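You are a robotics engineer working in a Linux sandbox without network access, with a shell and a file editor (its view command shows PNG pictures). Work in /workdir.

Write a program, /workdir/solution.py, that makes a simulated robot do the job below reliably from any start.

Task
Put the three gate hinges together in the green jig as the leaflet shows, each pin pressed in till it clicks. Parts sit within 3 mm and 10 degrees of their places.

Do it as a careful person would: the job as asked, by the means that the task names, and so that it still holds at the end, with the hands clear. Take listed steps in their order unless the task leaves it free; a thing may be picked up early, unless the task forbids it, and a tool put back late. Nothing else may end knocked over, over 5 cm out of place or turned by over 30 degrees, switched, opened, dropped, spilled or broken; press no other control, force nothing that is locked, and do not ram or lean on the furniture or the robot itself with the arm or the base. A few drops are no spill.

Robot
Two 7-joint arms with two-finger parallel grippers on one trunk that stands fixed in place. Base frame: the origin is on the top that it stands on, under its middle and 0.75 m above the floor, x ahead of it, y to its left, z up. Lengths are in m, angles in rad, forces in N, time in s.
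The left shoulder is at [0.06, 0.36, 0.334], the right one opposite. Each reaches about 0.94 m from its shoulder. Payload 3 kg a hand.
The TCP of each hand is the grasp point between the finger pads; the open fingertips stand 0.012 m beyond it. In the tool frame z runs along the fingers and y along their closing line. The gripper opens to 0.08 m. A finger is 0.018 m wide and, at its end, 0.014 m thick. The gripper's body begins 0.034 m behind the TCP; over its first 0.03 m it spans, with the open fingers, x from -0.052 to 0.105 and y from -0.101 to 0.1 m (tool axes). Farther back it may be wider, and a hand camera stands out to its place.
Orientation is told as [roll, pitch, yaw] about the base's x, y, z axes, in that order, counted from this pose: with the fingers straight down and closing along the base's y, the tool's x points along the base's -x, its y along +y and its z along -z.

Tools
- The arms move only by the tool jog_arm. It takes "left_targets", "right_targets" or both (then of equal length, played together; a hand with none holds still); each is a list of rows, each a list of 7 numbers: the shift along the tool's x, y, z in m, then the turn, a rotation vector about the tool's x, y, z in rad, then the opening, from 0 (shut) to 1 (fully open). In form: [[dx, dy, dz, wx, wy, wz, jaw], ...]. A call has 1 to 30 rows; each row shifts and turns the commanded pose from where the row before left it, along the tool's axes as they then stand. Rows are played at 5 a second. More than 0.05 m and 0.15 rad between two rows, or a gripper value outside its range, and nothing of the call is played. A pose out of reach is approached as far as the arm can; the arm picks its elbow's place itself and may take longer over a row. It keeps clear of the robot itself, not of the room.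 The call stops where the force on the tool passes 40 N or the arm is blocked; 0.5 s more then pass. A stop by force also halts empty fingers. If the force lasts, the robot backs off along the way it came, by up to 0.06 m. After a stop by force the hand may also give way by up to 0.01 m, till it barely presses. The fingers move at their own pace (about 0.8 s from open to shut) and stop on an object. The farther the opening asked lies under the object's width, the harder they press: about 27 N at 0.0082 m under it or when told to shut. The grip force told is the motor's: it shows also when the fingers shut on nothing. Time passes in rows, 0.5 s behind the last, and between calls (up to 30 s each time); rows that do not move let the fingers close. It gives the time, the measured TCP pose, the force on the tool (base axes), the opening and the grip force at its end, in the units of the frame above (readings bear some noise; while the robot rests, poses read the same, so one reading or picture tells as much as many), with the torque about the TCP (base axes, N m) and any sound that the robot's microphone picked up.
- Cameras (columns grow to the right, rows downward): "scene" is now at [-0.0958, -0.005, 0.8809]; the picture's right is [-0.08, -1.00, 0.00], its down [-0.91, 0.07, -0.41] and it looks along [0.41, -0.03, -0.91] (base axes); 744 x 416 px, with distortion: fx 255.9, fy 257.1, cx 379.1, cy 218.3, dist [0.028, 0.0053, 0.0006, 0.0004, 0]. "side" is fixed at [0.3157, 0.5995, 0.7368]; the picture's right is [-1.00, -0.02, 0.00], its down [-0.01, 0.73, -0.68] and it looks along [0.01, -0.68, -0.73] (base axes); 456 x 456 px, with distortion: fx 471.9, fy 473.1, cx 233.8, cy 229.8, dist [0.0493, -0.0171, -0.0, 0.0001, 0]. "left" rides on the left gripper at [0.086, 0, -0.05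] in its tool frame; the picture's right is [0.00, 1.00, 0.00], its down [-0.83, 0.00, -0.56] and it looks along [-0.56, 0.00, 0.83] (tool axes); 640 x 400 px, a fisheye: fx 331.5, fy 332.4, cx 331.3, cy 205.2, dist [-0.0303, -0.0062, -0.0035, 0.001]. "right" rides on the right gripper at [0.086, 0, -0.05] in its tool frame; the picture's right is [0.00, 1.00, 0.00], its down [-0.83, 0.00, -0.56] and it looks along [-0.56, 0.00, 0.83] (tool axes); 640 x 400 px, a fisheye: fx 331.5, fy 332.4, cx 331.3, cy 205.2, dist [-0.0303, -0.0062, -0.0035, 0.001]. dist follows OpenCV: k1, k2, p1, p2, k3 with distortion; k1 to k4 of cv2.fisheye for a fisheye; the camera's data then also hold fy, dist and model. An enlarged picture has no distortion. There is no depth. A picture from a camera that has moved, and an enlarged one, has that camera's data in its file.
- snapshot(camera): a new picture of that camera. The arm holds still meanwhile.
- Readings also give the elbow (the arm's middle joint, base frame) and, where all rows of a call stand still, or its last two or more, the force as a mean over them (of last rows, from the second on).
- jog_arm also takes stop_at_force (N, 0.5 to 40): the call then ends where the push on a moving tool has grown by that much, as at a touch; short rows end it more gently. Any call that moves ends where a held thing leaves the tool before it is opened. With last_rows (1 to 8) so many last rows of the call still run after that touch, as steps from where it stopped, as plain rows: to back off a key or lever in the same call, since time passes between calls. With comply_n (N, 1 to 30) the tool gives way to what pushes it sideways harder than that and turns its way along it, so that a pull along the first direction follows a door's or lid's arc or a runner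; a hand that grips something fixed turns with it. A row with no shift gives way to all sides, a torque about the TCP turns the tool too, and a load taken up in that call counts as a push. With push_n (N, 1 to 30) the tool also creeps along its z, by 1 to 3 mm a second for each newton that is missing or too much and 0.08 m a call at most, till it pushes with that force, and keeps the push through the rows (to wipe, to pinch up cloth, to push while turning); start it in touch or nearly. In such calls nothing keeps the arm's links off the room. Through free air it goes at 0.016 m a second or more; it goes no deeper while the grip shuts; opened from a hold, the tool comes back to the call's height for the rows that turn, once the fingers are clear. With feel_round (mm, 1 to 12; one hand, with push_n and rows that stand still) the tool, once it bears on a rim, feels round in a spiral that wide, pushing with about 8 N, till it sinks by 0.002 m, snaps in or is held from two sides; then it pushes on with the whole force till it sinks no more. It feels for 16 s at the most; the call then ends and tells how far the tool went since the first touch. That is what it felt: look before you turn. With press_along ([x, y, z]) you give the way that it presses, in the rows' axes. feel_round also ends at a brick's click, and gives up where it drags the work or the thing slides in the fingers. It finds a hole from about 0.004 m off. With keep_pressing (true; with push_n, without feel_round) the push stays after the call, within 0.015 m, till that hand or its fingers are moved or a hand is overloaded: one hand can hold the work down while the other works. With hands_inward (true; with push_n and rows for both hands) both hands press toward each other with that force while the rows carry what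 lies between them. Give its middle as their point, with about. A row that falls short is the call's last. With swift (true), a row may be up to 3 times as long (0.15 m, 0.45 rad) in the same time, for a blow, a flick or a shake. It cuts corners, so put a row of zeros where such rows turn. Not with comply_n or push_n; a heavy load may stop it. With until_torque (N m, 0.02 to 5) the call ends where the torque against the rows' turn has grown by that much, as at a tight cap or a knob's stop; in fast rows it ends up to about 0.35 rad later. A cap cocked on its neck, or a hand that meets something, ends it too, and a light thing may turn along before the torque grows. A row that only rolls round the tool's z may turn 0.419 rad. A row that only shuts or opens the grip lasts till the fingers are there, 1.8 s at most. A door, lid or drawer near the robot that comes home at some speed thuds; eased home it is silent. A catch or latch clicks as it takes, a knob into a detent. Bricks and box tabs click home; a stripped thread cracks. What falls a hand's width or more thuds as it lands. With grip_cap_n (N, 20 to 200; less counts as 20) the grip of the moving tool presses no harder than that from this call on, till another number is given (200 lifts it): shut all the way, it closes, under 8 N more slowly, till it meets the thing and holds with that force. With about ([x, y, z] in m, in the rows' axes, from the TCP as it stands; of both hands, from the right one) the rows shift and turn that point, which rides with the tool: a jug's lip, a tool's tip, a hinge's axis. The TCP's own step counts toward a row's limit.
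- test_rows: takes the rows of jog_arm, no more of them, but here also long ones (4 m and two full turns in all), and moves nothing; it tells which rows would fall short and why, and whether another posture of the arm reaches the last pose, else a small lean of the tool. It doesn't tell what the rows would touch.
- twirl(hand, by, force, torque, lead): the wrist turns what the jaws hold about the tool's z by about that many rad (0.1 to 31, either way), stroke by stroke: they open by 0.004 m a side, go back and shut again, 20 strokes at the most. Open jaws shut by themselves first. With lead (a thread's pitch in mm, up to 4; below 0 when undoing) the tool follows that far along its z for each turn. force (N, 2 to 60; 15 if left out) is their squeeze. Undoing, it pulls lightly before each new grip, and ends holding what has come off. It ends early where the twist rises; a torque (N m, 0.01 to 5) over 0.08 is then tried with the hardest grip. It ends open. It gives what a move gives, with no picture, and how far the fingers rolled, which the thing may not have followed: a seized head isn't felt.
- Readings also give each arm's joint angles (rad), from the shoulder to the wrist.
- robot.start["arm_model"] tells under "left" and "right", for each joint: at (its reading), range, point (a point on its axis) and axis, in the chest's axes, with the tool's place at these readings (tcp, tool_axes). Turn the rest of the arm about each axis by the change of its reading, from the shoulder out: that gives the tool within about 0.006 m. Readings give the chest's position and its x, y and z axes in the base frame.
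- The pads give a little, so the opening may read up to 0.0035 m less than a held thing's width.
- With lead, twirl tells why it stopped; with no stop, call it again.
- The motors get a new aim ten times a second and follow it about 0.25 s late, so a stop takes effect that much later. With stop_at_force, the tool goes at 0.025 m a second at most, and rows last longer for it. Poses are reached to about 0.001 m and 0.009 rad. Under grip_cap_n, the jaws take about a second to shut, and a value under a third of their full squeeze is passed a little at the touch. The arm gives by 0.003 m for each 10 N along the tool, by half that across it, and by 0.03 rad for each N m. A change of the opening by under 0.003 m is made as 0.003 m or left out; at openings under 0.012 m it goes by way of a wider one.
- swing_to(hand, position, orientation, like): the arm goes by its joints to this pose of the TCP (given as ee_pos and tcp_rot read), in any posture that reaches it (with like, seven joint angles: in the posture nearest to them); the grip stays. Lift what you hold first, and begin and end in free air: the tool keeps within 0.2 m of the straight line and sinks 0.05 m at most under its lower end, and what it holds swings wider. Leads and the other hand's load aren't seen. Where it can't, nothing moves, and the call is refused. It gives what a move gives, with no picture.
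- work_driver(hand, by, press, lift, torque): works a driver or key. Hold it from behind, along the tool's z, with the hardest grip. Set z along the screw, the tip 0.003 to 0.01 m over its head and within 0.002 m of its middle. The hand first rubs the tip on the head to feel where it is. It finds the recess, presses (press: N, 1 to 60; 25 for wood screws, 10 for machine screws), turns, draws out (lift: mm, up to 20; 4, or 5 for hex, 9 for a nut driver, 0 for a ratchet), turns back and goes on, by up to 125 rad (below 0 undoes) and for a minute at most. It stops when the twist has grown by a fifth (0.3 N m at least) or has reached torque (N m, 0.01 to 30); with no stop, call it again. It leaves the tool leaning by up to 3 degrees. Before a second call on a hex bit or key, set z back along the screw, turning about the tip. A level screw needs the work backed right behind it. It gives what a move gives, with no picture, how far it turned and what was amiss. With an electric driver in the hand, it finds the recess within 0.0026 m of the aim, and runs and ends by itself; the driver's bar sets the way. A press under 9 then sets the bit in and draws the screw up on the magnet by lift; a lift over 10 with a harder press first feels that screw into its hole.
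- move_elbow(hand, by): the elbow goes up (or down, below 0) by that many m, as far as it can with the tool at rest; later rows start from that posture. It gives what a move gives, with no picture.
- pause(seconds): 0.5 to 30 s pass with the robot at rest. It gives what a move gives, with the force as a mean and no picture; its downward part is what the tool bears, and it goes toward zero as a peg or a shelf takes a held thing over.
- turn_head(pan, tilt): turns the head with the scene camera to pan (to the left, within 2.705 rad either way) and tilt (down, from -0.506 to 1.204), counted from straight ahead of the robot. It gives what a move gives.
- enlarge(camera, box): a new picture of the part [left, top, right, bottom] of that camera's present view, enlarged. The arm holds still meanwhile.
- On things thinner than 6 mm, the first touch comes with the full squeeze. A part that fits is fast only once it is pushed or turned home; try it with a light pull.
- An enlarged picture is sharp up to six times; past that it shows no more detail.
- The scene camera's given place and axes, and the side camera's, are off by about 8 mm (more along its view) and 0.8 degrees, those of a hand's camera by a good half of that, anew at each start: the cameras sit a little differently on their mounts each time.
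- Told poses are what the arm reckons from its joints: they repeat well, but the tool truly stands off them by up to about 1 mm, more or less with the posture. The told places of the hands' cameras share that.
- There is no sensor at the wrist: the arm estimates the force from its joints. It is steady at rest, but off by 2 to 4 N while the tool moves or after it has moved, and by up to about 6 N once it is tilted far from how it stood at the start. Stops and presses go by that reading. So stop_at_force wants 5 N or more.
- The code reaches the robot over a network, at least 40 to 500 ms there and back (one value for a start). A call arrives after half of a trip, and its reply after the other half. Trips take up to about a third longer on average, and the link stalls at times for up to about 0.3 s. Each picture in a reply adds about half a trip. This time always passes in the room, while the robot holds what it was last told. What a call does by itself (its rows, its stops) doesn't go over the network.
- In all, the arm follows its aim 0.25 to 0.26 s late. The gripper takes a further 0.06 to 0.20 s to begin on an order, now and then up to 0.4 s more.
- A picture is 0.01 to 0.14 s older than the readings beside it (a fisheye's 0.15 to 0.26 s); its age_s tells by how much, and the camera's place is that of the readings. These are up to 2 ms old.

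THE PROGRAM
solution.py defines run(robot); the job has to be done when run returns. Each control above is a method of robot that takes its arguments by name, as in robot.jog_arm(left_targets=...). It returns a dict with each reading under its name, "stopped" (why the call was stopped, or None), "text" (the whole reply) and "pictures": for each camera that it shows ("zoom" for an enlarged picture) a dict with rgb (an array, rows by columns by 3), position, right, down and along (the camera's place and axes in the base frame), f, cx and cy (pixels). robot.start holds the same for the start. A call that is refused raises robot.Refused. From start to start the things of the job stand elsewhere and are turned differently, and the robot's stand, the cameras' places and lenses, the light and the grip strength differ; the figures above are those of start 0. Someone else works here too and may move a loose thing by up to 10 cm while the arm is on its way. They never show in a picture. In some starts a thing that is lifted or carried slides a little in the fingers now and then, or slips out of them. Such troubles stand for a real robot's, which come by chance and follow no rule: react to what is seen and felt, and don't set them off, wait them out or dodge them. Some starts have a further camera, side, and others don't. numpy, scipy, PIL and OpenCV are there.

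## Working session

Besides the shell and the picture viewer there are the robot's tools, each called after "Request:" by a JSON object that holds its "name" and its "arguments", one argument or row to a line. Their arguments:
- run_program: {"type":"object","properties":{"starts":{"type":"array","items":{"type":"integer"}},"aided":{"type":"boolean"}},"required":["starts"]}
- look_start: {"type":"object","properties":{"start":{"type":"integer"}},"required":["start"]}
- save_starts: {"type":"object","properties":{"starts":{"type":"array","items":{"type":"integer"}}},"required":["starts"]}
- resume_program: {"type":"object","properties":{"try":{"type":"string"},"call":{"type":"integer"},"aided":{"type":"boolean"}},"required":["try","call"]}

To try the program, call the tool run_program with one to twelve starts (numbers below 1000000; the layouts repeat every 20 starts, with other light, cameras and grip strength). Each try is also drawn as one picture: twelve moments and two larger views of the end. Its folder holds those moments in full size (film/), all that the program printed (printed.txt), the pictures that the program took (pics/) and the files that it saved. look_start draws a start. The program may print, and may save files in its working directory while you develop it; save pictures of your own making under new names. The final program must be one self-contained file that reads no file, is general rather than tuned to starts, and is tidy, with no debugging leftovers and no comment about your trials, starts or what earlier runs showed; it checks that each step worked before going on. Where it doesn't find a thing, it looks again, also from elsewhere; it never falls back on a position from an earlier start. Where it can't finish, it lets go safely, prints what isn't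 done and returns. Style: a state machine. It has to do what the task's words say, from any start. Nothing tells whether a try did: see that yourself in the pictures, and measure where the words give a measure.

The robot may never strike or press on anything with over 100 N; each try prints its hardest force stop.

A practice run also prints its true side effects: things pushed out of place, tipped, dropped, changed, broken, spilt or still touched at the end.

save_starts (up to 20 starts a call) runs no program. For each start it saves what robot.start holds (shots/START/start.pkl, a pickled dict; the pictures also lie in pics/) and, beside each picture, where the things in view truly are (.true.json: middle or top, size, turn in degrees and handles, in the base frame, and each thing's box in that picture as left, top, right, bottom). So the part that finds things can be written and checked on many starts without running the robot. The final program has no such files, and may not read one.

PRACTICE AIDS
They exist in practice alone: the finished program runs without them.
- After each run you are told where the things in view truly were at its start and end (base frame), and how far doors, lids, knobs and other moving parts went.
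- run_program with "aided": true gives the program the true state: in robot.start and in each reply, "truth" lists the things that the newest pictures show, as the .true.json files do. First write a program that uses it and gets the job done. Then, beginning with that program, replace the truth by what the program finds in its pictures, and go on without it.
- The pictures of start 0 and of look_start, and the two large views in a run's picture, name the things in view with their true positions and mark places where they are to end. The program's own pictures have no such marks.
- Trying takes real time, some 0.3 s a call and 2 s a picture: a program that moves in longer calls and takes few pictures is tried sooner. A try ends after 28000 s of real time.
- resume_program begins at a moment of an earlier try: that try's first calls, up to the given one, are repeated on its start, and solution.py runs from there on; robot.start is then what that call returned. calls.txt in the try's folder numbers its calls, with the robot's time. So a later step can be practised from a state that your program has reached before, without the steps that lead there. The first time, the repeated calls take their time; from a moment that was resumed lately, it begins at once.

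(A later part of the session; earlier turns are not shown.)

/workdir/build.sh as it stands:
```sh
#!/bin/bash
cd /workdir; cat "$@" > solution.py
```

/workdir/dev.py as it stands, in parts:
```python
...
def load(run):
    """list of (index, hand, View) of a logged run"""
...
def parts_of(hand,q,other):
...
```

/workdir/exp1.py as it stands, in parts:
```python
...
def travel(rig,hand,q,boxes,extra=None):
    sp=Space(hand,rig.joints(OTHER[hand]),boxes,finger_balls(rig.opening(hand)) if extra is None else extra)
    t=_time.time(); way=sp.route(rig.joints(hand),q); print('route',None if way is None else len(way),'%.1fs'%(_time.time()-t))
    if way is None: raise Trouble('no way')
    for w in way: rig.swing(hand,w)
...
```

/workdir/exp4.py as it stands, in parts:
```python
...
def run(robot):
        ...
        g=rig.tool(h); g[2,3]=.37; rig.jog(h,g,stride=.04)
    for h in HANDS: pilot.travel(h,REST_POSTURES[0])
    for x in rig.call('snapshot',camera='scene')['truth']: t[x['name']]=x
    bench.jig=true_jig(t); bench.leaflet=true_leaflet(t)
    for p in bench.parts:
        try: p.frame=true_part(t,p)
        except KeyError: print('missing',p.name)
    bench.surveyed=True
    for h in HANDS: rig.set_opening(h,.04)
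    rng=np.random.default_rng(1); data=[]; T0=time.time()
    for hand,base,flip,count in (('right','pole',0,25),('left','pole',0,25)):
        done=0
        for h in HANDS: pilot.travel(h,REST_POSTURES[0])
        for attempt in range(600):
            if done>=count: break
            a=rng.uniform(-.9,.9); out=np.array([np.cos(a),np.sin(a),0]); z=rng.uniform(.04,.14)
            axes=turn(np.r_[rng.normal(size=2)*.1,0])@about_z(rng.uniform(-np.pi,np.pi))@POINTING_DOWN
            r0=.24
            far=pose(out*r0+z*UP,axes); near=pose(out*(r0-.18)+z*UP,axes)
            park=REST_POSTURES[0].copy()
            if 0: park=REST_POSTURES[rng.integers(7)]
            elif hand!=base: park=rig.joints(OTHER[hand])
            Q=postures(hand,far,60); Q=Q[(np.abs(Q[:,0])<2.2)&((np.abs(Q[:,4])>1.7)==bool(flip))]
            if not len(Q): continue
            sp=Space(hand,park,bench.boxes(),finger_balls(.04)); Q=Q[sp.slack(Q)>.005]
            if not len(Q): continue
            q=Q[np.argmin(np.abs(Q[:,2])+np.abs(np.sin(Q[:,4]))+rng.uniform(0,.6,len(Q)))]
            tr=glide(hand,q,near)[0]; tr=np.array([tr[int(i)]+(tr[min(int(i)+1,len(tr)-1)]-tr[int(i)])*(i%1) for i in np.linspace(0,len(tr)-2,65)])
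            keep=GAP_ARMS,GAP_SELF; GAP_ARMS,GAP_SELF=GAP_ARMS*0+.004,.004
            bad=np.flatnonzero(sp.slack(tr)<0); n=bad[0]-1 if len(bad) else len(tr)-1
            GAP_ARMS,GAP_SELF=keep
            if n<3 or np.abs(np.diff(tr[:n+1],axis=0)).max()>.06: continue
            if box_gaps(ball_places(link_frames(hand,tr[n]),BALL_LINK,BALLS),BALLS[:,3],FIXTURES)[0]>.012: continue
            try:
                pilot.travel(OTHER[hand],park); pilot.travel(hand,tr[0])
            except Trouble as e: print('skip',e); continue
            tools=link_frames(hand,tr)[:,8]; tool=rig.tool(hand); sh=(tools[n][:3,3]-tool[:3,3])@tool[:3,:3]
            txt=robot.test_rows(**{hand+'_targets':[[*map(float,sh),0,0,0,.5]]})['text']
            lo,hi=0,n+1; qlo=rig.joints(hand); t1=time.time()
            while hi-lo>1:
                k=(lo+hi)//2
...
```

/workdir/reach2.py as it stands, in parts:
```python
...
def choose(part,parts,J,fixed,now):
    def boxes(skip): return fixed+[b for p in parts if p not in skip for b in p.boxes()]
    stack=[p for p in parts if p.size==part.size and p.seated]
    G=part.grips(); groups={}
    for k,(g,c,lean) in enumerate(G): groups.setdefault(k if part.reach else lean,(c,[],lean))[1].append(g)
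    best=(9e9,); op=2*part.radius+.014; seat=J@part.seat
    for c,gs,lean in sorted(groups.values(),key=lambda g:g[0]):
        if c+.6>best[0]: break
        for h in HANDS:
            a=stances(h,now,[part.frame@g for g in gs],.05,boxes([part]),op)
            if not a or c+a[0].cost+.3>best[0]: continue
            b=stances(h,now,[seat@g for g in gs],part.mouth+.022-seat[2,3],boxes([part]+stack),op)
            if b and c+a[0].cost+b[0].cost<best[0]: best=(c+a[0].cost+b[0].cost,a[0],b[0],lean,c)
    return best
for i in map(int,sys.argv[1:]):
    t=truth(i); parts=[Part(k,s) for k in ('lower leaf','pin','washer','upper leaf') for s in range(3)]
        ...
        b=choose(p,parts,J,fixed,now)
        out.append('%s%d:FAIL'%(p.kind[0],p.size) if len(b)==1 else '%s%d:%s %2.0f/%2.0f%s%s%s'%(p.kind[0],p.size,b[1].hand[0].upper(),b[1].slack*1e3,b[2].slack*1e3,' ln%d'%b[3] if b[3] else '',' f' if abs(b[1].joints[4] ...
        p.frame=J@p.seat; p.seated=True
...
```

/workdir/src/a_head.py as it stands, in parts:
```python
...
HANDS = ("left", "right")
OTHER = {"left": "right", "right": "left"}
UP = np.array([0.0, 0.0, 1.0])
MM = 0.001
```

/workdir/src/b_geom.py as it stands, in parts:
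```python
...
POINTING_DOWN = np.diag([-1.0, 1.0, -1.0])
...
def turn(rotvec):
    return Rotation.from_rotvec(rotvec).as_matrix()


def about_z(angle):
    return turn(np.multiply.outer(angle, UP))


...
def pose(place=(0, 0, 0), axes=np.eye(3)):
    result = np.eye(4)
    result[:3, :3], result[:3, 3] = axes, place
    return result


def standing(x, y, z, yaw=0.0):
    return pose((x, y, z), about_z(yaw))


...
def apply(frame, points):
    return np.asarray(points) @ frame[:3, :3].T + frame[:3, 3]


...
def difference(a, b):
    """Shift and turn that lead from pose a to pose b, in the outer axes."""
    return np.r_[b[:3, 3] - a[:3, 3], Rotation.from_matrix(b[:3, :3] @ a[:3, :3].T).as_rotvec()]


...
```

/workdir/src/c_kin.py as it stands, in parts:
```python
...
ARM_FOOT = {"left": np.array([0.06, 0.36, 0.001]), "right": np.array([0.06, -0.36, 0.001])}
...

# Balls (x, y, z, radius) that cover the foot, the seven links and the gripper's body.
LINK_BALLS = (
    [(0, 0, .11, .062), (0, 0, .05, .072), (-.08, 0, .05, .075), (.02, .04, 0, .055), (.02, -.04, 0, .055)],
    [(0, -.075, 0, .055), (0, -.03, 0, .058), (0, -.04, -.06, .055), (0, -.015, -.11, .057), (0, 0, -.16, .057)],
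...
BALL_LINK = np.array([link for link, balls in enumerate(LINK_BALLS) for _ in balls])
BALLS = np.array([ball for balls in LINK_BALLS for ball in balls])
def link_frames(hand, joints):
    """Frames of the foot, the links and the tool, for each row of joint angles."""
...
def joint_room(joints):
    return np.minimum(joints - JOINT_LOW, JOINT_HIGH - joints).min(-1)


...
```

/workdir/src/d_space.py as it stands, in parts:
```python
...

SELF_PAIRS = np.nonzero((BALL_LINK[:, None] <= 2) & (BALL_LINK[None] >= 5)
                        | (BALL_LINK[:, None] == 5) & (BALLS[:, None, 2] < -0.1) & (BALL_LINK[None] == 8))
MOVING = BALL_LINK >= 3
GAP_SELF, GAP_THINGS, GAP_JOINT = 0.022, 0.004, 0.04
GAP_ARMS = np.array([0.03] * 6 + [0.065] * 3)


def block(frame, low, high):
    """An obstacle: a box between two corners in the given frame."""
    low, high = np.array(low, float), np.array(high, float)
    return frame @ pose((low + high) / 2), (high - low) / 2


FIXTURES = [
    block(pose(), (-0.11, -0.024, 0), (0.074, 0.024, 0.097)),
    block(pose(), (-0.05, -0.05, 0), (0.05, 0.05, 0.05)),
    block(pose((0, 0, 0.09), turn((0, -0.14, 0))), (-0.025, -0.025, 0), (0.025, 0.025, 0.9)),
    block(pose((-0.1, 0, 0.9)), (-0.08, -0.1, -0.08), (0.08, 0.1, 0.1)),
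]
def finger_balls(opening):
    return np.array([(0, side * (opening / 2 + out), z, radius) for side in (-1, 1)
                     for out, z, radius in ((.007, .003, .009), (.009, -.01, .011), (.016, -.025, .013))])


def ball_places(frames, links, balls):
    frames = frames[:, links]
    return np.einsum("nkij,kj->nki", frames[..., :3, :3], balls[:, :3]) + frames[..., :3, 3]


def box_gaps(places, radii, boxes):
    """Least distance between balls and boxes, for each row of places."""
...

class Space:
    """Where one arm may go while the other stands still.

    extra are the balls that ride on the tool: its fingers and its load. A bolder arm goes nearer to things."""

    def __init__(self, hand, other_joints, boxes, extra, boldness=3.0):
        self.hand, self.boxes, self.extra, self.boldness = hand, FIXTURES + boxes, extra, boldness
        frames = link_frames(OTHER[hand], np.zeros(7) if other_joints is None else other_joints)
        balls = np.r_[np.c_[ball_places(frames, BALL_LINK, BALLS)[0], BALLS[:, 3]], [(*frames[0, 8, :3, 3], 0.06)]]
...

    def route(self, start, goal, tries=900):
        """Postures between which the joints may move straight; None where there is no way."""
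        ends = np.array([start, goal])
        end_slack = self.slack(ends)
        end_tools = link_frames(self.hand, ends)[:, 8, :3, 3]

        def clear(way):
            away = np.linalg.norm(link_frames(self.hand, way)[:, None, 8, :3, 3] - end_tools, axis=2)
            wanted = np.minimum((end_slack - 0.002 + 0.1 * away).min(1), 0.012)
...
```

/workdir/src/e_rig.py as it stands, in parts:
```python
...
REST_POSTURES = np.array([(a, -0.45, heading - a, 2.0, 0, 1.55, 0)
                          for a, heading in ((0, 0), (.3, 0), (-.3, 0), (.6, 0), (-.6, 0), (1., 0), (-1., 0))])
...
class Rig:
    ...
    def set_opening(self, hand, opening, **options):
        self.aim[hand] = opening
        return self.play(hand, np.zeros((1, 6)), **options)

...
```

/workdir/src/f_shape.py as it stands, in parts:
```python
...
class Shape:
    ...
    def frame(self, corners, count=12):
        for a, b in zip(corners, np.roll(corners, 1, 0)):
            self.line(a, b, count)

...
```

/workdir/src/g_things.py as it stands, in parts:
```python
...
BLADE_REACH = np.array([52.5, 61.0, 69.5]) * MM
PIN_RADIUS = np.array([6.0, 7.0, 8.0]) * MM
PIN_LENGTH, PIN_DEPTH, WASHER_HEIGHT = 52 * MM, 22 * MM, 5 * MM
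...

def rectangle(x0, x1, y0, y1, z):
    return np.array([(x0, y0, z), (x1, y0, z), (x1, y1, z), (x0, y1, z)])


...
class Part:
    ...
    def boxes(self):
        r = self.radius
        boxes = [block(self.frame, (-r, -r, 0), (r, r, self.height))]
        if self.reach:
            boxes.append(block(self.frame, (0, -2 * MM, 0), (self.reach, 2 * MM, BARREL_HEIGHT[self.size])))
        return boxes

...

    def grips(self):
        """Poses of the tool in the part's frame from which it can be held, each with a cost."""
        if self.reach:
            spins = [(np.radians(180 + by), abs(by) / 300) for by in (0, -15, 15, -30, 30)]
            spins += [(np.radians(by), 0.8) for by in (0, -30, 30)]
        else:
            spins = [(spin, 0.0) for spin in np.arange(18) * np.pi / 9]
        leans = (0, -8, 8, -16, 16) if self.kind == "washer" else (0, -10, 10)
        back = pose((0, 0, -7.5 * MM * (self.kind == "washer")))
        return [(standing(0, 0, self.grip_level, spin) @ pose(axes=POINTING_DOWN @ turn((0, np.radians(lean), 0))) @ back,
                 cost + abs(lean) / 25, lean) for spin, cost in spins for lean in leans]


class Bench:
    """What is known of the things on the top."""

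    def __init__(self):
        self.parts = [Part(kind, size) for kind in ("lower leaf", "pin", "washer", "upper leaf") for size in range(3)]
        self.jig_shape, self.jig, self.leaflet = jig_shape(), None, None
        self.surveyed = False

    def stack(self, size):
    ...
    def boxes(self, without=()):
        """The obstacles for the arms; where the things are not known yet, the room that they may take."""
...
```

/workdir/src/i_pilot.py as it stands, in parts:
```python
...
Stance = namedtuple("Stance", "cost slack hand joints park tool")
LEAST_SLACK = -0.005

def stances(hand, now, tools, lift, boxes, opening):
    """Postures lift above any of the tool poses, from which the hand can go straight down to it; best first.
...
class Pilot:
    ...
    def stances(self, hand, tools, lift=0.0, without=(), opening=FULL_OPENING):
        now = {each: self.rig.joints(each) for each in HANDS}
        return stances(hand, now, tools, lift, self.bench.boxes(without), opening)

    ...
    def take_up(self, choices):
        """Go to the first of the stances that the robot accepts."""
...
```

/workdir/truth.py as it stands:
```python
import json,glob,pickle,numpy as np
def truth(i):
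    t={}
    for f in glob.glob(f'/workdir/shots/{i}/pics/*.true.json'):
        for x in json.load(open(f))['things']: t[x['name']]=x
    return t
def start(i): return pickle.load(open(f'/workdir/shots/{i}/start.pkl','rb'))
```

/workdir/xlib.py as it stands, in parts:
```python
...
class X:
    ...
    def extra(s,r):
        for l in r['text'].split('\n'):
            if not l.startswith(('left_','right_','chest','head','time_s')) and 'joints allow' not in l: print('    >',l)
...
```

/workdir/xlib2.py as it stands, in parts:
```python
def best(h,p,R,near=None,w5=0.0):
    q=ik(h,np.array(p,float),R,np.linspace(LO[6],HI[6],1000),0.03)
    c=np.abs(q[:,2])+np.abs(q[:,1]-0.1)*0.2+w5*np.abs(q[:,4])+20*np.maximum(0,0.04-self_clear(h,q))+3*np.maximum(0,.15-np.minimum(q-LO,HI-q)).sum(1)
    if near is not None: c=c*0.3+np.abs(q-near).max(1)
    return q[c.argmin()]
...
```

```bash
cd /workdir && cat > t12.py <<'E'
from dev import *
import glob
rows=[]
for run in sorted(glob.glob('runs/0*/log.pkl')):
  try: L=pickle.load(open(run,'rb'))
  except Exception as e: continue
  last=L[0][2]
  for i,(n,k,r) in enumerate(L):
    if n=='swing_to' and 'like' in k:
        h=k['hand']; a=np.array(last[h+'_joint angles']); b=np.array(k['like']); step=np.abs(b-a).max(); ref='refused' in r
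        if not ref: b=np.array(r[h+'_joint angles'])
        fr=link_frames(h,b); P=ball_places(fr,BALL_LINK,BALLS)[0]; G=np.linalg.norm(P[:,None]-P,axis=2)-BALLS[:,3][:,None]-BALLS[:,3]
        g=[G[BALL_LINK==5][:,BALL_LINK==l].min()*1e3 for l in range(3)]
        fore=apply(fr[0,5],np.linspace((0,0,0),(0,0,-.26),30)); col=np.linspace(fr[0,0,:3,3],fr[0,1,:3,3],30); sh=apply(fr[0,1],np.linspace((0,-.075,0),(0,.075,0),9))
        d=lambda A,B:np.linalg.norm(A[:,None]-B,axis=2).min()*1e3
        if b[3]>2.85 and (not ref or step<.5): rows.append((b[3],run[5:8],i,h[0],'REF' if ref else 'ok ','step %.2f'%step,b.round(2),np.round(g),'col %.0f sh %.0f'%(d(fore,col),d(fore,sh)),parts_of(h,b,last[OTHER[h]+'_joint angles']).split(' fix0')[0]))
    if 'left_ee_pos' in r: last=r
print(len(rows))
for r in sorted(rows,key=lambda r:-r[0]):
    if r[4]=='REF' or r[0]>2.945: print(*r[1:])
E
python3 t12.py | head -70
```

```text
248
012 714 l ok  step 0.04 [ 1.24  0.26  0.41  2.99  1.35 -0.52 -1.31] [68. 17. 46.] col 203 sh 194 self 17 (1-5 @0) arms 290 (7-2 @0)
012 531 l REF step 0.04 [ 0.44 -0.33 -0.56  2.99  2.49 -0.38 -0.04] [188.  88.  69.] col 211 sh 183 self 17 (2-6 @0) arms 468 (1-2 @0)
012 703 l REF step 0.01 [ 0.84 -0.36 -0.51  2.99  2.54 -0.39 -2.98] [195.  90.  71.] col 211 sh 187 self 19 (2-6 @0) arms 438 (5-2 @0)
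012 514 l ok  step 0.03 [ 1.68  0.07 -0.01  2.99  2.33 -0.12  1.06] [117.  58.  72.] col 211 sh 211 self 14 (1-7 @0) arms 326 (6-2 @0)
013 282 l ok  step 0.09 [ 1.27 -0.23  0.11  2.99  0.46  0.32 -0.7 ] [187. 109.  76.] col 212 sh 211 self 76 (2-5 @0) arms 204 (7-2 @0)
012 724 l ok  step 0.04 [ 2.27  0.41 -1.66  2.99  0.79  0.33  1.72] [159.  98.  14.] col 212 sh 139 self 14 (2-5 @0) arms 368 (4-3 @0)
013 31 r ok  step 2.71 [ 1.4   0.21 -0.23  2.99  0.27 -0.12 -1.2 ] [144. 116.  76.] col 208 sh 207 self 76 (2-5 @0) arms 308 (5-1 @0)
013 283 l ok  step 0.05 [ 1.3  -0.22  0.14  2.99  0.48  0.31 -0.66] [186. 107.  76.] col 212 sh 210 self 76 (2-5 @0) arms 195 (7-2 @0)
012 530 l ok  step 0.05 [ 0.48 -0.33 -0.6   2.99  2.47 -0.39 -0.03] [188.  90.  69.] col 213 sh 182 self 18 (2-6 @0) arms 469 (1-2 @0)
012 713 l ok  step 0.05 [ 1.24  0.26  0.41  2.99  1.35 -0.52 -1.33] [70. 20. 48.] col 206 sh 196 self 20 (1-5 @0) arms 289 (7-2 @0)
013 39 r ok  step 0.70 [ 1.41  0.21 -0.25  2.99  0.26 -0.12 -1.2 ] [145. 116.  77.] col 209 sh 207 self 77 (2-5 @0) arms 308 (5-1 @0)
013 281 l ok  step 0.16 [ 1.21 -0.23  0.05  2.99  0.42  0.33 -0.78] [190. 115.  77.] col 213 sh 213 self 77 (2-5 @0) arms 223 (7-2 @0)
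013 284 l ok  step 0.03 [ 1.31 -0.22  0.16  2.99  0.49  0.31 -0.64] [186. 106.  77.] col 213 sh 210 self 77 (2-5 @0) arms 191 (7-2 @0)
013 285 l ok  step 0.02 [ 1.31 -0.22  0.17  2.99  0.49  0.31 -0.64] [185. 106.  77.] col 213 sh 210 self 77 (2-5 @0) arms 190 (7-2 @0)
012 656 l ok  step 0.03 [ 0.15 -0.41  0.51  2.98 -2.58 -0.42  0.78] [249. 113.  77.] col 213 sh 189 self 5 (1-8 @0) arms 360 (5-2 @0)
012 702 l ok  step 0.08 [ 0.84 -0.35 -0.52  2.98  2.54 -0.39 -2.99] [197.  93.  72.] col 213 sh 188 self 21 (2-6 @0) arms 439 (5-2 @0)
013 286 l ok  step 0.02 [ 1.32 -0.22  0.17  2.98  0.49  0.3  -0.63] [185. 106.  77.] col 213 sh 210 self 77 (2-5 @0) arms 189 (7-2 @0)
012 723 l ok  step 0.04 [ 2.26  0.41 -1.66  2.98  0.79  0.33  1.73] [161. 100.  15.] col 214 sh 140 self 15 (2-5 @0) arms 368 (4-3 @0)
012 701 l ok  step 0.09 [ 0.92 -0.36 -0.59  2.98  2.48 -0.4  -2.93] [194.  91.  70.] col 215 sh 184 self 20 (2-6 @0) arms 439 (5-2 @0)
012 513 l ok  step 0.06 [ 1.61  0.08  0.03  2.98  2.35 -0.13  1.03] [121.  62.  76.] col 215 sh 215 self 17 (1-7 @0) arms 321 (6-2 @0)
012 540 l ok  step 0.01 [ 1.3  -0.33  0.08  2.98  2.83 -0.45  0.12] [213.  94.  78.] col 215 sh 215 self 15 (2-7 @0) arms 318 (6-2 @0)
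012 655 l ok  step 0.04 [ 0.14 -0.4   0.52  2.98 -2.59 -0.42  0.79] [250. 115.  78.] col 216 sh 191 self 7 (1-8 @0) arms 358 (5-2 @0)
012 622 l ok  step 0.02 [ 0.82 -0.39 -0.16  2.97 -2.81 -0.49 -2.22] [256. 144.  78.] col 217 sh 214 self 4 (1-8 @0) arms 360 (5-2 @0)
012 722 l ok  step 0.06 [ 2.24  0.41 -1.64  2.97  0.78  0.33  1.73] [163. 103.  17.] col 217 sh 143 self 17 (2-5 @0) arms 367 (4-3 @0)
013 33 r ok  step 0.32 [ 1.74  0.22 -0.3   2.97  0.43 -0.09 -1.08] [154. 125.  78.] col 213 sh 207 self 78 (2-5 @0) arms 273 (6-1 @0)
012 539 l ok  step 0.02 [ 1.3  -0.32  0.08  2.97  2.82 -0.45  0.12] [214.  96.  79.] col 217 sh 217 self 17 (2-7 @0) arms 316 (6-2 @0)
013 147 r ok  step 0.10 [ 0.3  -0.34  1.1   2.97  0.9   0.39  1.88] [230. 162.  75.] col 217 sh 155 self 65 (2-6 @0) arms 245 (5-1 @0)
013 148 r ok  step 0.04 [ 0.34 -0.36  1.13  2.97  0.93  0.39  1.93] [230. 162.  74.] col 217 sh 154 self 64 (2-6 @0) arms 245 (5-1 @0)
013 149 r ok  step 0.02 [ 0.37 -0.36  1.15  2.97  0.94  0.4   1.96] [230. 163.  74.] col 217 sh 153 self 64 (2-6 @0) arms 240 (8-1 @0)
013 264 l REF step 0.49 [-0.65  0.19  1.39  2.97 -0.81  0.18 -0.54] [197.  91.  79.] col 218 sh 146 self 56 (1-6 @0) arms 289 (7-2 @0)
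013 266 l REF step 0.33 [-0.65  0.19  1.39  2.97 -0.81  0.18 -0.54] [197.  91.  79.] col 218 sh 146 self 56 (1-6 @0) arms 289 (7-2 @0)
013 268 l REF step 0.26 [-0.65  0.19  1.39  2.97 -0.81  0.18 -0.54] [197.  91.  79.] col 218 sh 146 self 56 (1-6 @0) arms 289 (7-2 @0)
013 373 l REF step 0.47 [ 1.81  0.15 -1.17  2.97 -1.65 -0.22 -0.35] [204. 163.  75.] col 218 sh 153 self 62 (2-6 @0) arms 352 (7-2 @0)
013 375 l REF step 0.30 [ 1.81  0.15 -1.17  2.97 -1.65 -0.22 -0.35] [204. 163.  75.] col 218 sh 153 self 62 (2-6 @0) arms 352 (7-2 @0)
012 599 l REF step 0.05 [-0.41 -0.37  0.69  2.97 -2.62 -0.4   1.73] [242. 105.  79.] col 218 sh 181 self 13 (1-6 @0) arms 429 (4-3 @0)
012 529 l ok  step 0.07 [ 0.49 -0.32 -0.63  2.97  2.48 -0.39 -0.04] [192.  96.  72.] col 219 sh 185 self 22 (2-6 @0) arms 470 (1-2 @0)
013 56 r ok  step 0.42 [-0.24  0.09  1.14  2.97 -0.49  0.23 -0.28] [155. 122.  31.] col 219 sh 155 self 31 (2-5 @0) arms 311 (6-1 @0)
012 621 l ok  step 0.02 [ 0.82 -0.38 -0.16  2.96 -2.81 -0.49 -2.22] [258. 147.  80.] col 219 sh 216 self 7 (1-8 @0) arms 358 (5-2 @0)
012 712 l ok  step 0.05 [ 1.24  0.26  0.4   2.96  1.36 -0.52 -1.36] [75. 27. 54.] col 213 sh 203 self 27 (1-5 @0) arms 285 (7-2 @0)
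013 109 r ok  step 0.26 [ 0.11 -0.56  1.03  2.96  0.7   1.05 -3.41] [246. 163.  76.] col 219 sh 161 self 72 (2-6 @0) arms 267 (5-1 @0)
013 335 l ok  step 0.16 [ 2.4   0.14 -1.11  2.96 -0.04  0.07 -3.  ] [177. 149.  69.] col 219 sh 157 self 69 (2-5 @0) arms 256 (6-2 @0)
013 101 r ok  step 3.52 [ 0.1  -0.56  1.04  2.96  0.7   1.05 -3.41] [246. 163.  76.] col 220 sh 160 self 72 (2-6 @0) arms 266 (5-1 @0)
013 145 r ok  step 4.28 [ 0.2  -0.3   1.05  2.96  0.84  0.37  1.79] [232. 163.  76.] col 220 sh 160 self 71 (2-6 @0) arms 252 (5-1 @0)
013 333 l ok  step 0.15 [ 2.34  0.14 -1.08  2.96 -0.03  0.06 -3.04] [176. 149.  70.] col 220 sh 159 self 70 (2-5 @0) arms 261 (6-2 @0)
013 334 l ok  step 0.16 [ 2.37  0.14 -1.09  2.96 -0.03  0.07 -3.01] [177. 149.  70.] col 220 sh 158 self 70 (2-5 @0) arms 257 (6-2 @0)
013 336 l ok  step 0.17 [ 2.42  0.14 -1.12  2.96 -0.04  0.08 -2.99] [178. 150.  69.] col 220 sh 157 self 69 (2-5 @0) arms 254 (6-2 @0)
013 340 l ok  step 0.16 [0.96 0.13 0.25 2.96 0.09 0.12 0.98] [156. 120.  80.] col 220 sh 213 self 80 (2-5 @0) arms 263 (8-0 @0)
012 538 l ok  step 0.02 [ 1.3  -0.31  0.08  2.96  2.82 -0.45  0.12] [216.  99.  80.] col 220 sh 220 self 20 (2-7 @0) arms 313 (6-2 @0)
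013 48 r ok  step 2.13 [-0.27  0.09  1.15  2.96 -0.54  0.23 -0.25] [154. 120.  28.] col 220 sh 156 self 28 (2-5 @0) arms 310 (6-1 @0)
013 50 r ok  step 0.17 [-0.1   0.1   1.18  2.96 -0.52  0.24 -0.07] [156. 122.  30.] col 220 sh 155 self 30 (2-5 @0) arms 268 (6-1 @0)
013 150 r ok  step 0.01 [ 0.33 -0.4   1.21  2.96  1.    0.43  1.93] [234. 165.  76.] col 220 sh 153 self 64 (2-6 @0) arms 238 (8-1 @0)
013 346 l ok  step 0.33 [0.83 0.13 0.19 2.96 0.07 0.13 0.81] [158. 123.  80.] col 220 sh 216 self 80 (2-5 @0) arms 302 (8-0 @0)
013 151 r ok  step 0.05 [ 0.34 -0.4   1.22  2.96  1.    0.44  1.94] [234. 165.  76.] col 221 sh 154 self 64 (2-6 @0) arms 236 (8-1 @0)
013 162 r ok  step 2.85 [-0.61 -0.1   1.92  2.96  1.07  0.06 -0.65] [207. 165.  76.] col 221 sh 154 self 63 (2-6 @0) arms 249 (5-1 @0)
013 324 l ok  step 0.10 [ 1.22  0.11 -0.04  2.96  0.38  0.21  1.53] [148. 115.  80.] col 221 sh 221 self 80 (2-5 @0) arms 303 (8-0 @0)
013 332 l ok  step 0.23 [ 2.26  0.14 -1.05  2.96 -0.02  0.06 -3.09] [177. 149.  72.] col 221 sh 161 self 72 (2-5 @0) arms 269 (6-2 @0)
012 682 l REF step 0.12 [-0.07 -0.16  0.06  2.96  2.65 -0.44 -1.12] [183.  87.  81.] col 221 sh 221 self 22 (1-8 @0) arms 460 (1-2 @0)
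013 152 r ok  step 0.17 [ 0.18 -0.31  1.06  2.96  0.85  0.38  1.77] [234. 164.  77.] col 221 sh 161 self 72 (2-6 @0) arms 250 (5-1 @0)
013 322 l ok  step 3.49 [ 1.17  0.11 -0.09  2.96  0.34  0.22  1.47] [152. 120.  81.] col 221 sh 220 self 81 (2-5 @0) arms 319 (8-0 @0)
013 329 l ok  step 0.14 [ 1.16  0.11 -0.09  2.96  0.33  0.21  1.48] [153. 121.  81.] col 221 sh 220 self 81 (2-5 @0) arms 318 (8-0 @0)
013 338 l ok  step 3.96 [0.84 0.13 0.18 2.96 0.06 0.13 0.82] [160. 124.  81.] col 221 sh 218 self 81 (2-5 @0) arms 301 (8-0 @0)
012 512 l ok  step 0.11 [ 1.54  0.09  0.08  2.96  2.37 -0.14  0.98] [128.  67.  80.] col 222 sh 221 self 22 (1-7 @0) arms 314 (6-2 @0)
012 654 l ok  step 0.04 [ 0.13 -0.38  0.55  2.96 -2.59 -0.42  0.8 ] [255. 119.  81.] col 222 sh 194 self 12 (1-8 @0) arms 353 (5-2 @0)
012 494 l REF step 0.09 [-0.08  0.    0.06  2.96  2.62 -0.21 -1.39] [158.  86.  81.] col 222 sh 222 self 30 (1-8 @0) arms 460 (1-2 @0)
012 685 l ok  step 0.10 [ 0.03 -0.16 -0.04  2.96  2.62 -0.44 -1.09] [183.  93.  81.] col 222 sh 222 self 25 (1-8 @0) arms 460 (1-2 @0)
013 325 l ok  step 0.07 [ 1.24  0.11 -0.01  2.96  0.4   0.21  1.56] [148. 114.  81.] col 222 sh 222 self 81 (2-5 @0) arms 294 (6-2 @0)
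013 327 l ok  step 0.04 [1.25 0.11 0.01 2.96 0.42 0.21 1.58] [147. 113.  81.] col 222 sh 222 self 81 (2-5 @0) arms 285 (6-2 @0)
013 341 l ok  step 0.07 [1.03 0.14 0.28 2.96 0.11 0.12 1.06] [158. 122.  81.] col 222 sh 214 self 81 (2-5 @0) arms 248 (8-0 @0)
012 439 l REF step 0.14 [ 0.87 -0.04  0.26  2.95  2.75 -0.31 -3.12] [173.  83.  81.] col 222 sh 215 self 25 (1-8 @0) arms 326 (5-2 @0)
```

```bash
cd /workdir && python3 - <<'E'
s=open('src/c_kin.py').read()
s=s.replace("""# Balls (x, y, z, radius) that cover the foot, the seven links and the gripper's body.
LINK_BALLS = (
    [(0, 0, .11, .062), (0, 0, .05, .072), (-.08, 0, .05, .075), (.02, .04, 0, .055), (.02, -.04, 0, .055)],""",
"""# Balls (x, y, z, radius) that cover the foot with the zone round it, the seven links and the gripper's body.
LINK_BALLS = (
    [(0, 0, .11, .088), (0, 0, .05, .099), (-.08, 0, .05, .1), (.02, .04, 0, .075), (.02, -.04, 0, .075)],""")
open('src/c_kin.py','w').write(s)
s=open('src/d_space.py').read()
a=s.index("SELF_PAIRS"); b=s.index("def block")
s=s[:a]+'''SELF_PAIRS = np.nonzero((BALL_LINK[:, None] <= 2) & (BALL_LINK[None] >= 5)
                        | (BALL_LINK[:, None] == 5) & (BALLS[:, None, 2] < -0.1) & (BALL_LINK[None] == 8))
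MOVING = BALL_LINK >= 3
GAP_ROBOT, GAP_THINGS, GAP_JOINT = 0.023, 0.004, 0.04

# The robot keeps a wide sleeve round each forearm free of the other arm and of the head's mast.
SLEEVE = np.array([(0, 0, z, 0.122) for z in (0, -0.06, -0.12, -0.19, -0.26)])
MAST = np.linspace((0, 0, 0.1, -0.006), (-0.07, 0, 0.6, -0.006), 10)


'''+s[b:]
a=s.index("class Space"); b=s.index("    def route")
s=s[:a]+'''def ball_gaps(places, radii, balls):
    """Least distance between moving balls and fixed ones, for each row of places."""
    squares = (places ** 2).sum(2)[..., None] + (balls[:, :3] ** 2).sum(1) - 2 * places @ balls[:, :3].T
    return ((np.sqrt(np.abs(squares)) - balls[:, 3]).min(2) - radii).min(1)


def foot_balls(hand):
    return BALLS[BALL_LINK == 0] + (*ARM_FOOT[hand], 0)


class Space:
    """Where one arm may go while the other stands still; without other_joints, only its foot counts.

    extra are the balls that ride on the tool: its fingers and its load. A bolder arm goes nearer to things."""

    def __init__(self, hand, other_joints, boxes, extra, boldness=3.0):
        self.hand, self.boxes, self.extra, self.boldness = hand, FIXTURES + boxes, extra, boldness
        self.other = foot_balls(OTHER[hand])
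        if other_joints is not None:
            frames = link_frames(OTHER[hand], other_joints)
            links, balls = np.r_[BALL_LINK, [5] * len(SLEEVE), 8], np.r_[BALLS, SLEEVE, [(0, 0, 0, 0.06)]]
            self.other = np.c_[ball_places(frames, links, balls)[0], balls[:, 3]]

    def slack(self, joints):
        """How much more room than needed each posture leaves (below 0: too little)."""
        joints = np.atleast_2d(joints)
        frames = link_frames(self.hand, joints)
        places, radii = ball_places(frames, BALL_LINK, BALLS), BALLS[:, 3]
        a, b = SELF_PAIRS
        own = (np.linalg.norm(places[:, a] - places[:, b], axis=2) - radii[a] - radii[b]).min(1)
        places = np.concatenate([places[:, MOVING], ball_places(frames, [8] * len(self.extra), self.extra)], 1)
        radii = np.r_[radii[MOVING], self.extra[:, 3]]
        arms = ball_gaps(places, radii, np.r_[self.other, foot_balls(self.hand)])
        sleeve = ball_gaps(ball_places(frames, [5] * len(SLEEVE), SLEEVE), SLEEVE[:, 3], np.r_[self.other, MAST])
        things = np.minimum(box_gaps(places, radii, self.boxes), (places[..., 2] - radii).min(1))
        return np.min([np.min([own, arms, sleeve], axis=0) - GAP_ROBOT, self.boldness * (things - GAP_THINGS),
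                       0.25 * (joint_room(joints) - GAP_JOINT)], axis=0)

'''+s[b:]
open('src/d_space.py','w').write(s)
E
cat > t13.py <<'E'
from dev import *
import glob
ref,acc=[],[]
for run in ('012_start12','013_start7'):
  for d in pickle.load(open(f'runs/{run}/probe.pkl','rb')):
    sp=Space(d['hand'],d['other'],[],finger_balls(.08 if '012' in run else .04))
    if d['lo']<d['n']: ref.append(sp.slack(d['track'][d['hi']])[0]*1e3)
    if d['lo']>0: acc.append(sp.slack(d['track'][d['lo']])[0]*1e3)
print(np.sort(ref).round()); print(np.sort(acc).round())
E
python3 t13.py
```

```text
[-29. -28. -26. -25. -24. -21. -20. -20. -20. -19. -19. -19. -18. -17. -17. -17. -17. -17. -16. -16. -15. -15. -14. -14. -13. -13. -13. -13. -13. -12. -12. -12. -12. -11. -11. -11. -11. -11. -11.
 -10. -10. -10. -10.  -9.  -9.  -9.  -8.  -8.  -8.  -8.  -8.  -8.  -7.  -7.  -6.  -6.  -6.  -6.  -6.  -6.  -6.  -6.  -6.  -5.  -5.  -5.  -5.  -4.  -4.  -4.  -4.  -4.  -4.  -4.  -4.  -4.  -4.  -3.
  -3.  -3.  -3.  -3.  -3.  -2.  -2.  -2.  -1.  -1.  -1.  -1.  -0.   1.   4.   5.]
[-26. -26. -25. -24. -23. -22. -19. -19. -18. -18. -18. -17. -17. -17. -17. -17. -17. -17. -16. -16. -15. -15. -15. -15. -14. -14. -13. -13. -13. -12. -12. -12. -11. -11. -11. -11. -10. -10. -10.
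 -10.  -9.  -9.  -9.  -9.  -9.  -9.  -8.  -8.  -8.  -8.  -8.  -7.  -7.  -7.  -6.  -6.  -6.  -6.  -6.  -5.  -5.  -5.  -5.  -5.  -5.  -5.  -5.  -4.  -4.  -4.  -4.  -4.  -4.  -4.  -3.  -3.  -3.  -3.
  -3.  -2.  -2.  -2.  -2.  -2.  -2.  -2.  -2.  -1.  -1.  -1.  -1.  -1.  -1.  -1.  -0.  -0.  -0.   0.   0.   0.   1.   1.   1.   1.   1.   1.   1.   1.   1.   1.   1.   1.   1.   2.   2.   2.   2.
   2.   2.   2.   3.   3.   3.   3.   3.   3.   3.   3.   4.   4.   4.   4.   5.   5.   5.   6.   6.   6.   7.   7.   7.   7.   7.   7.   8.   8.]
```

```bash
cd /workdir && python3 - <<'E'
s=open('src/g_things.py').read()
a=s.index("    def grips(self):"); b=s.index("class Bench")
s=s[:a]+'''    def grips(self):
        """The ways to hold the part, handiest first."""
        def tools(out, spins, lean):
            back = pose((0, 0, -7.5 * MM * (self.kind == "washer")))
            return [standing(out, 0, self.grip_level, np.radians(spin))
                    @ pose(axes=POINTING_DOWN @ turn((0, np.radians(lean), 0))) @ back for spin in spins]

        if not self.reach:
            leans = (0, -8, 8, -16, 16, -24, 24) if self.kind == "washer" else (0, -10, 10, -20, 20)
            return [Grip(abs(lean) / 25, 2 * self.radius, tools(0, range(0, 360, 20), lean)) for lean in leans]
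        grips = [Grip(abs(by) / 300 + abs(lean) / 25 + 0.8 * (side == 0), 2 * self.radius, tools(0, [side + by], lean))
                 for side, turns in ((180, (0, -15, 15, -30, 30)), (0, (0, -30, 30)))
                 for by in turns for lean in (0, -10, 10)]
        grips += [Grip(0.4 + 20 * out + abs(lean) / 25, BLADE_THICKNESS, tools(out, [side], lean))
                  for out in (self.radius + 15 * MM, self.reach - 11 * MM) for side in (180, 0) for lean in (0, -10, 10)]
        return sorted(grips, key=lambda grip: grip.cost)


'''+s[b:]
s=s.replace("PIN_RADIUS = ","BLADE_THICKNESS = 4 * MM\nPIN_RADIUS = ",1)
s=s.replace("\n\ndef rectangle(",'\n# A way to hold a part: the width between the fingers and the poses of the tool, in the part\'s frame, that serve alike.\nGrip = namedtuple("Grip", "cost width tools")\n\n\ndef rectangle(',1)
open('src/g_things.py','w').write(s)
s=open('src/i_pilot.py').read()
s=s.replace("LEAST_SLACK = -0.005","LEAST_SLACK = -0.003")
open('src/i_pilot.py','w').write(s)
s=open('reach2.py').read()
a=s.index("    G=part.grips()"); b=s.index("for i in map")
s=s[:a]+'''    best=(9e9,); seat=J@part.seat
    for c,w,gs in part.grips():
        if c+.6>best[0]: break
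        op=w+.014; lean=np.degrees(np.arctan2((gs[0][:3,:3])[2,0],-(gs[0][:3,:3])[2,2]))
        for h in HANDS:
            a=stances(h,now,[part.frame@g for g in gs],.05,boxes([part]),op)
            if not a or c+a[0].cost+.3>best[0]: continue
            b=stances(h,now,[seat@g for g in gs],part.mouth+.022-seat[2,3],boxes([part]+stack),op)
            if b and c+a[0].cost+b[0].cost<best[0]: best=(c+a[0].cost+b[0].cost,a[0],b[0],round(lean),('' if not part.reach else ' back' if gs[0][0,0]<0 else '')+(' BLADE%.0f'%(gs[0][0,3]*1e3) if w<.005 else ''))
    return best
'''+s[b:]
s=s.replace("' back' if b[4]>=.8 else ''","b[4]")
open('reach2.py','w').write(s)
E
export OMP_NUM_THREADS=1 OPENBLAS_NUM_THREADS=1; python3 reach2.py 0 1 2 3 4 5 6 7 8 9 > r_a.txt 2>&1 & python3 reach2.py 10 11 12 13 14 15 16 17 18 19 > r_b.txt 2>&1; wait; cat r_a.txt r_b.txt
```

```text
0 15s l0:R 18/50 | l1:R 19/50 | l2:R 18/18 | p0:L 16/73 | p1:L 24/96 ln-10 | p2:L 32/122 | w0:R 19/29 ln-8 f | w1:L 13/93 ln-8 | w2:L 24/93 ln-24 | u0:L 24/38 | u1:L 15/70 | u2:L 62/18
1 14s l0:R 19/22 | l1:R 16/59 | l2:R 17/80 | p0:L 72/101 | p1:L 67/104 | p2:L 90/49 | w0:L 18/59 | w1:L 16/57 | w2:L 19/49 | u0:L 24/101 | u1:L 15/96 | u2:L 50/49
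2 15s l0:R 17/54 | l1:R 16/17 | l2:R 18/26 | p0:L 63/77 | p1:L 38/121 | p2:L 90/122 | w0:L 20/55 ln-8 | w1:L 42/79 | w2:L 17/88 | u0:L 22/22 | u1:L 16/54 | u2:L 51/16
3 17s l0:L 20/45 | l1:R 17/22 | l2:R 35/16 | p0:L 16/46 | p1:L 15/105 | p2:L 17/134 | w0:L 16/53 ln-24 | w1:L 17/49 ln-24 | w2:R 14/65 ln-16 f | u0:L 24/29 | u1:L 14/24 | u2:L 82/17
4 15s l0:R 19/15 | l1:R 11/38 | l2:R 17/54 | p0:L 44/73 | p1:L 56/105 | p2:L 34/93 | w0:L 21/61 ln-8 | w1:L 13/57 ln-8 | w2:L 16/51 | u0:L 17/70 | u1:L 14/30 | u2:L 43/69
5 18s l0:R 18/20 ln10 | l1:R 19/63 | l2:R 16/80 | p0:L 33/91 | p1:L 32/87 | p2:L 32/38 | w0:L 12/59 | w1:L 16/44 ln-16 | w2:L 11/16 ln-8 | u0:L 22/97 | u1:L 15/87 | u2:L 58/38
6 20s l0:L 16/16 f | l1:R  7/62 ln-10 BLADE50 | l2:R 15/12 | p0:L 16/15 | p1:R 18/16 f | p2:L 16/111 | w0:R  4/18 ln-16 f | w1:R  1/35 ln-16 f | w2:FAIL | u0:R 39/22 ln10 | u1:R 15/16 | u2:R 129/15
7 17s l0:R 18/42 | l1:R 19/75 ln-10 | l2:R 18/58 | p0:L 22/140 | p1:L 18/119 | p2:L 42/74 | w0:L 17/76 ln-24 | w1:L 12/79 | w2:L 12/48 ln-16 | u0:L 23/124 | u1:L 14/96 | u2:L 37/69
8 22s l0:L 15/54 | l1:R 21/26 | l2:R 71/28 | p0:R 29/33 ln-10 | p1:R 22/24 | p2:L 36/75 ln-10 | w0:R 22/59 ln-16 | w1:L 16/90 | w2:R 20/26 ln-8 f | u0:L 24/124 | u1:L 15/96 | u2:L 86/61
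9 16s l0:R 21/48 | l1:R 15/75 | l2:R 15/80 | p0:L 18/120 | p1:L 17/78 | p2:L 39/45 | w0:R 14/38 ln-16 f | w1:L 16/78 | w2:L 23/42 ln-24 | u0:L 21/120 | u1:L 16/78 | u2:L 26/46
10 21s l0:R 16/47 | l1:R 17/20 | l2:R 28/16 | p0:L 47/130 ln-10 | p1:R 11/21 ln-10 | p2:L 66/44 | w0:L 15/59 ln-16 | w1:L 17/26 | w2:L 17/44 | u0:L 21/124 | u1:L 14/92 | u2:L 76/46
11 14s l0:R 18/54 | l1:R 13/54 | l2:R 17/32 | p0:L 54/23 | p1:L 34/47 ln-10 | p2:L 80/92 | w0:L 18/23 | w1:L 29/51 | w2:L 16/50 | u0:L 23/24 | u1:L 14/88 | u2:L 44/69
12 11s l0:R 21/13 | l1:R 18/25 | l2:R 17/52 | p0:L 79/89 | p1:L 63/93 | p2:L 97/93 | w0:L 15/28 | w1:L 35/26 | w2:L 18/51 | u0:L 13/38 | u1:L 15/15 | u2:L 53/69
13 21s l0:L 18/49 | l1:R 20/18 | l2:R 79/16 | p0:L 23/52 | p1:L 27/93 ln-10 | p2:L 37/104 | w0:L 17/26 ln-16 | w1:L 15/89 ln-8 | w2:L 12/90 ln-8 | u0:L 22/17 | u1:L 15/38 | u2:L 103/27
14 16s l0:R 19/54 | l1:R 19/75 | l2:R 16/80 | p0:L 17/138 | p1:L 17/89 | p2:L 54/46 ln-10 | w0:R  9/67 ln-16 f | w1:L 16/57 | w2:L 12/43 ln-8 | u0:L 22/124 | u1:L 15/89 | u2:L 58/25
15 21s l0:R 19/19 | l1:R 18/44 ln-10 BLADE27 | l2:R 17/15 | p0:L 16/28 | p1:L 15/85 | p2:L 51/93 | w0:R 16/19 ln-16 f | w1:L 17/26 | w2:L 10/49 ln-8 | u0:L 22/28 | u1:R 14/24 | u2:L 25/69
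16 15s l0:R 18/54 | l1:R 18/55 | l2:R 20/45 | p0:L 55/142 | p1:L 39/83 ln-10 | p2:L 53/62 | w0:L 21/61 ln-8 | w1:L 17/79 | w2:L 19/60 | u0:L 17/124 | u1:L 14/96 | u2:R 138/43
17 16s l0:R 18/54 | l1:R 19/69 | l2:R 17/16 | p0:L 17/45 | p1:L 16/101 | p2:L 37/113 | w0:L 14/76 ln-24 | w1:L 18/73 ln-8 | w2:L 21/100 ln-24 | u0:L 21/45 | u1:L 15/96 | u2:L 51/69
18 17s l0:R 19/54 | l1:R 16/75 | l2:R 16/55 | p0:L 19/119 | p1:L 22/62 | p2:L 17/15 | w0:L 17/50 ln-8 | w1:R 16/41 ln-8 f | w2:L 20/17 ln-24 | u0:L 19/119 | u1:L 14/62 | u2:L 47/15
19 21s l0:R 18/54 | l1:R  7/26 ln-10 | l2:R 16/18 | p0:L 16/58 | p1:L 21/47 ln-10 | p2:L 15/55 | w0:R -3/50 ln-8 f | w1:L 10/35 ln-16 | w2:L  0/48 ln-24 | u0:R 22/72 | u1:R 14/15 | u2:L 44/52
```

```bash
cd /workdir && python3 - <<'E'
s=open('exp3.py').read()
s=s[:s.index("    rng=np")]+'''    for h in HANDS: rig.set_opening(h,.04)
    import re
    for hand in ('right','left'):
      for lean,spin in ((16,0),(16,180),(28,180),(0,180)):
        # tool x away from the foot when spin is 180
        axes=turn((0,np.radians(lean),0))@about_z(np.radians(spin))@POINTING_DOWN
        start=pose((.235,-.36,.085),axes)
        ch=[c for c in pilot.stances(hand,[start],0,[],.04)]
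        if not ch: print(hand,lean,spin,'none'); continue
        try: pilot.take_up(ch)
        except Trouble as e: print(e); continue
        tool=rig.tool(hand); print(hand,lean,spin,rig.joints(hand))
        for jaw in (.5,1.):
          for az in (0,-20,20,40):
            out=[]
            for z in (.02,.035,.06,.085,.11):
                u=np.array([np.cos(np.radians(az)),np.sin(np.radians(az)),0]); ax=about_z(np.radians(az))@axes
                a=pose(ARM_FOOT['right']+.17*u+z*UP,ax); b=pose(ARM_FOOT['right']+.09*u+z*UP,ax)
                d=difference(tool,a); rows=[[*map(float,d[:3]@tool[:3,:3]),*map(float,d[3:]@tool[:3,:3]),jaw],[*map(float,(b[:3,3]-a[:3,3])@ax),0,0,0,jaw]]
                txt=robot.test_rows(**{hand+'_targets':rows})['text']; m=re.search(r'row (\\d): ([^;]*); short by ([\\d.]+)',txt)
                out.append('z%.0f r%.0f(%s%s)'%(z*1e3,90+1e3*float(m.group(3)),m.group(1),m.group(2)[-5:]) if m else 'z%.0f free'%(z*1e3))
            print('  jaw',jaw,'az',az,*out)
          if lean!=28: break
      pilot.travel(hand,REST_POSTURES[0])
'''
open('exp5.py','w').write(s)
E
./build.sh src/[a-i]_*.py devlib.py exp5.py harness.py
```

```text
(no output)
```

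Request:
{"name": "run_program", "arguments": {
  "starts": [12],
  "aided": true
}}

```text
start 12: the program ran to its end; ended at 48 s after 101 calls; force stops 0; side effects: none; picture: runs/014_start12/film.png
truly, at the start (base frame, m): hinge jig middle [0.297, -0.023, 0.014], turned 34.0 degrees; small lower leaf middle [0.247, 0.176, 0.032], turned -85.0 degrees; small nylon washer middle [0.309, -0.379, 0.023], turned -84.0 degrees; small upper leaf middle [0.367, 0.327, 0.039], turned -85.0 degrees; medium lower leaf middle [0.238, 0.315, 0.036], turned -85.0 degrees; medium nylon washer middle [0.297, -0.26, 0.023], turned -84.0 degrees; medium upper leaf middle [0.37, 0.256, 0.043], turned -85.0 degrees; large lower leaf middle [0.248, 0.246, 0.039], turned -85.0 degrees; large nylon washer middle [0.303, -0.319, 0.023], turned -84.0 degrees; large upper leaf middle [0.373, 0.186, 0.048], turned -85.0 degrees; small hinge pin middle [0.383, -0.311, 0.037], turned 6.0 degrees; medium hinge pin middle [0.389, -0.371, 0.037], turned 6.0 degrees; large hinge pin middle [0.377, -0.251, 0.037], turned 6.0 degrees; hinge leaflet middle [0.579, -0.055, 0.133], turned -96.0 degrees; hinge leaf board middle [0.305, 0.251, 0.006], turned -85.0 degrees; hinge pin board middle [0.343, -0.315, 0.014], turned -84.0 degrees
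truly, at the end (base frame, m): hinge jig middle [0.297, -0.023, 0.014], turned 34.0 degrees; small lower leaf middle [0.247, 0.176, 0.032], turned -85.0 degrees; small nylon washer middle [0.309, -0.379, 0.023], turned -84.0 degrees; small upper leaf middle [0.367, 0.327, 0.039], turned -85.0 degrees; medium lower leaf middle [0.238, 0.315, 0.036], turned -85.0 degrees; medium nylon washer middle [0.297, -0.26, 0.023], turned -84.0 degrees; medium upper leaf middle [0.37, 0.256, 0.043], turned -85.0 degrees; large lower leaf middle [0.248, 0.246, 0.039], turned -85.0 degrees; large nylon washer middle [0.303, -0.319, 0.023], turned -84.0 degrees; large upper leaf middle [0.373, 0.186, 0.048], turned -85.0 degrees; small hinge pin middle [0.383, -0.311, 0.037], turned 6.0 degrees; medium hinge pin middle [0.389, -0.371, 0.037], turned 6.0 degrees; large hinge pin middle [0.377, -0.251, 0.037], turned 6.0 degrees
right 16 0 none
right 16 180 [ 0.579  0.304 -0.682  2.709 -2.789 -0.501 -0.443]
  jaw 0.5 az 0 z20 r140(2 body) z35 r140(2 body) z60 r140(2 body) z85 r140(2 body) z110 r130(2 body)
  jaw 0.5 az -20 z20 r138(2 body) z35 r138(2 body) z60 r138(2 body) z85 r138(2 body) z110 r130(2 body)
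  jaw 0.5 az 20 z20 r143(2 body) z35 r142(2 body) z60 r142(2 body) z85 r142(2 body) z110 r129(2 body)
  jaw 0.5 az 40 z20 r144(2 body) z35 r144(2 body) z60 r142(2 body) z85 r142(2 body) z110 r129(2 body)
right 28 180 none
right 0 180 none
left 16 0 none
left 16 180 [ 0.915  1.061  0.557  1.203 -0.248  1.066 -1.775]
  jaw 0.5 az 0 z20 r140(2 body) z35 r140(2 body) z60 r140(2r arm) z85 r145(2r arm) z110 r119(2 body)
  jaw 0.5 az -20 z20 r119(1tched) z35 r115(1tched) z60 r109(1tched) z85 r107(1tched) z110 r108(1tched)
  jaw 0.5 az 20 z20 r143(2 body) z35 r143(2 body) z60 r143(2 body) z85 r143(2 body) z110 r120(2 body)
  jaw 0.5 az 40 z20 r144(2 body) z35 r144(2 body) z60 r144(2 body) z85 r144(2 body) z110 r128(2r arm)
left 28 180 [ 0.892  1.131  0.571  1.094 -0.061  1.176 -1.906]
  jaw 0.5 az 0 z20 r127(2 body) z35 r127(2 body) z60 r127(2 body) z85 r127(2 body) z110 r116(2 body)
  jaw 0.5 az -20 z20 r143(1tched) z35 r136(1tched) z60 r128(1tched) z85 r125(1tched) z110 r128(1tched)
  jaw 0.5 az 20 z20 r130(2 body) z35 r130(2 body) z60 r130(2 body) z85 r129(2 body) z110 r120(2r arm)
  jaw 0.5 az 40 z20 r131(2 body) z35 r131(2 body) z60 r131(2 body) z85 r130(2 body) z110 r119(2r arm)
  jaw 1.0 az 0 z20 r127(2 body) z35 r127(2 body) z60 r127(2 body) z85 r127(2 body) z110 r116(2 body)
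  jaw 1.0 az -20 z20 r143(1tched) z35 r136(1tched) z60 r128(1tched) z85 r125(1tched) z110 r128(1tched)
  jaw 1.0 az 20 z20 r130(2 body) z35 r130(2 body) z60 r130(2 body) z85 r129(2 body) z110 r120(2r arm)
  jaw 1.0 az 40 z20 r131(2 body) z35 r131(2 body) z60 r131(2 body) z85 r130(2 body) z110 r119(2r arm)
left 0 180 none
real time 46 s
```

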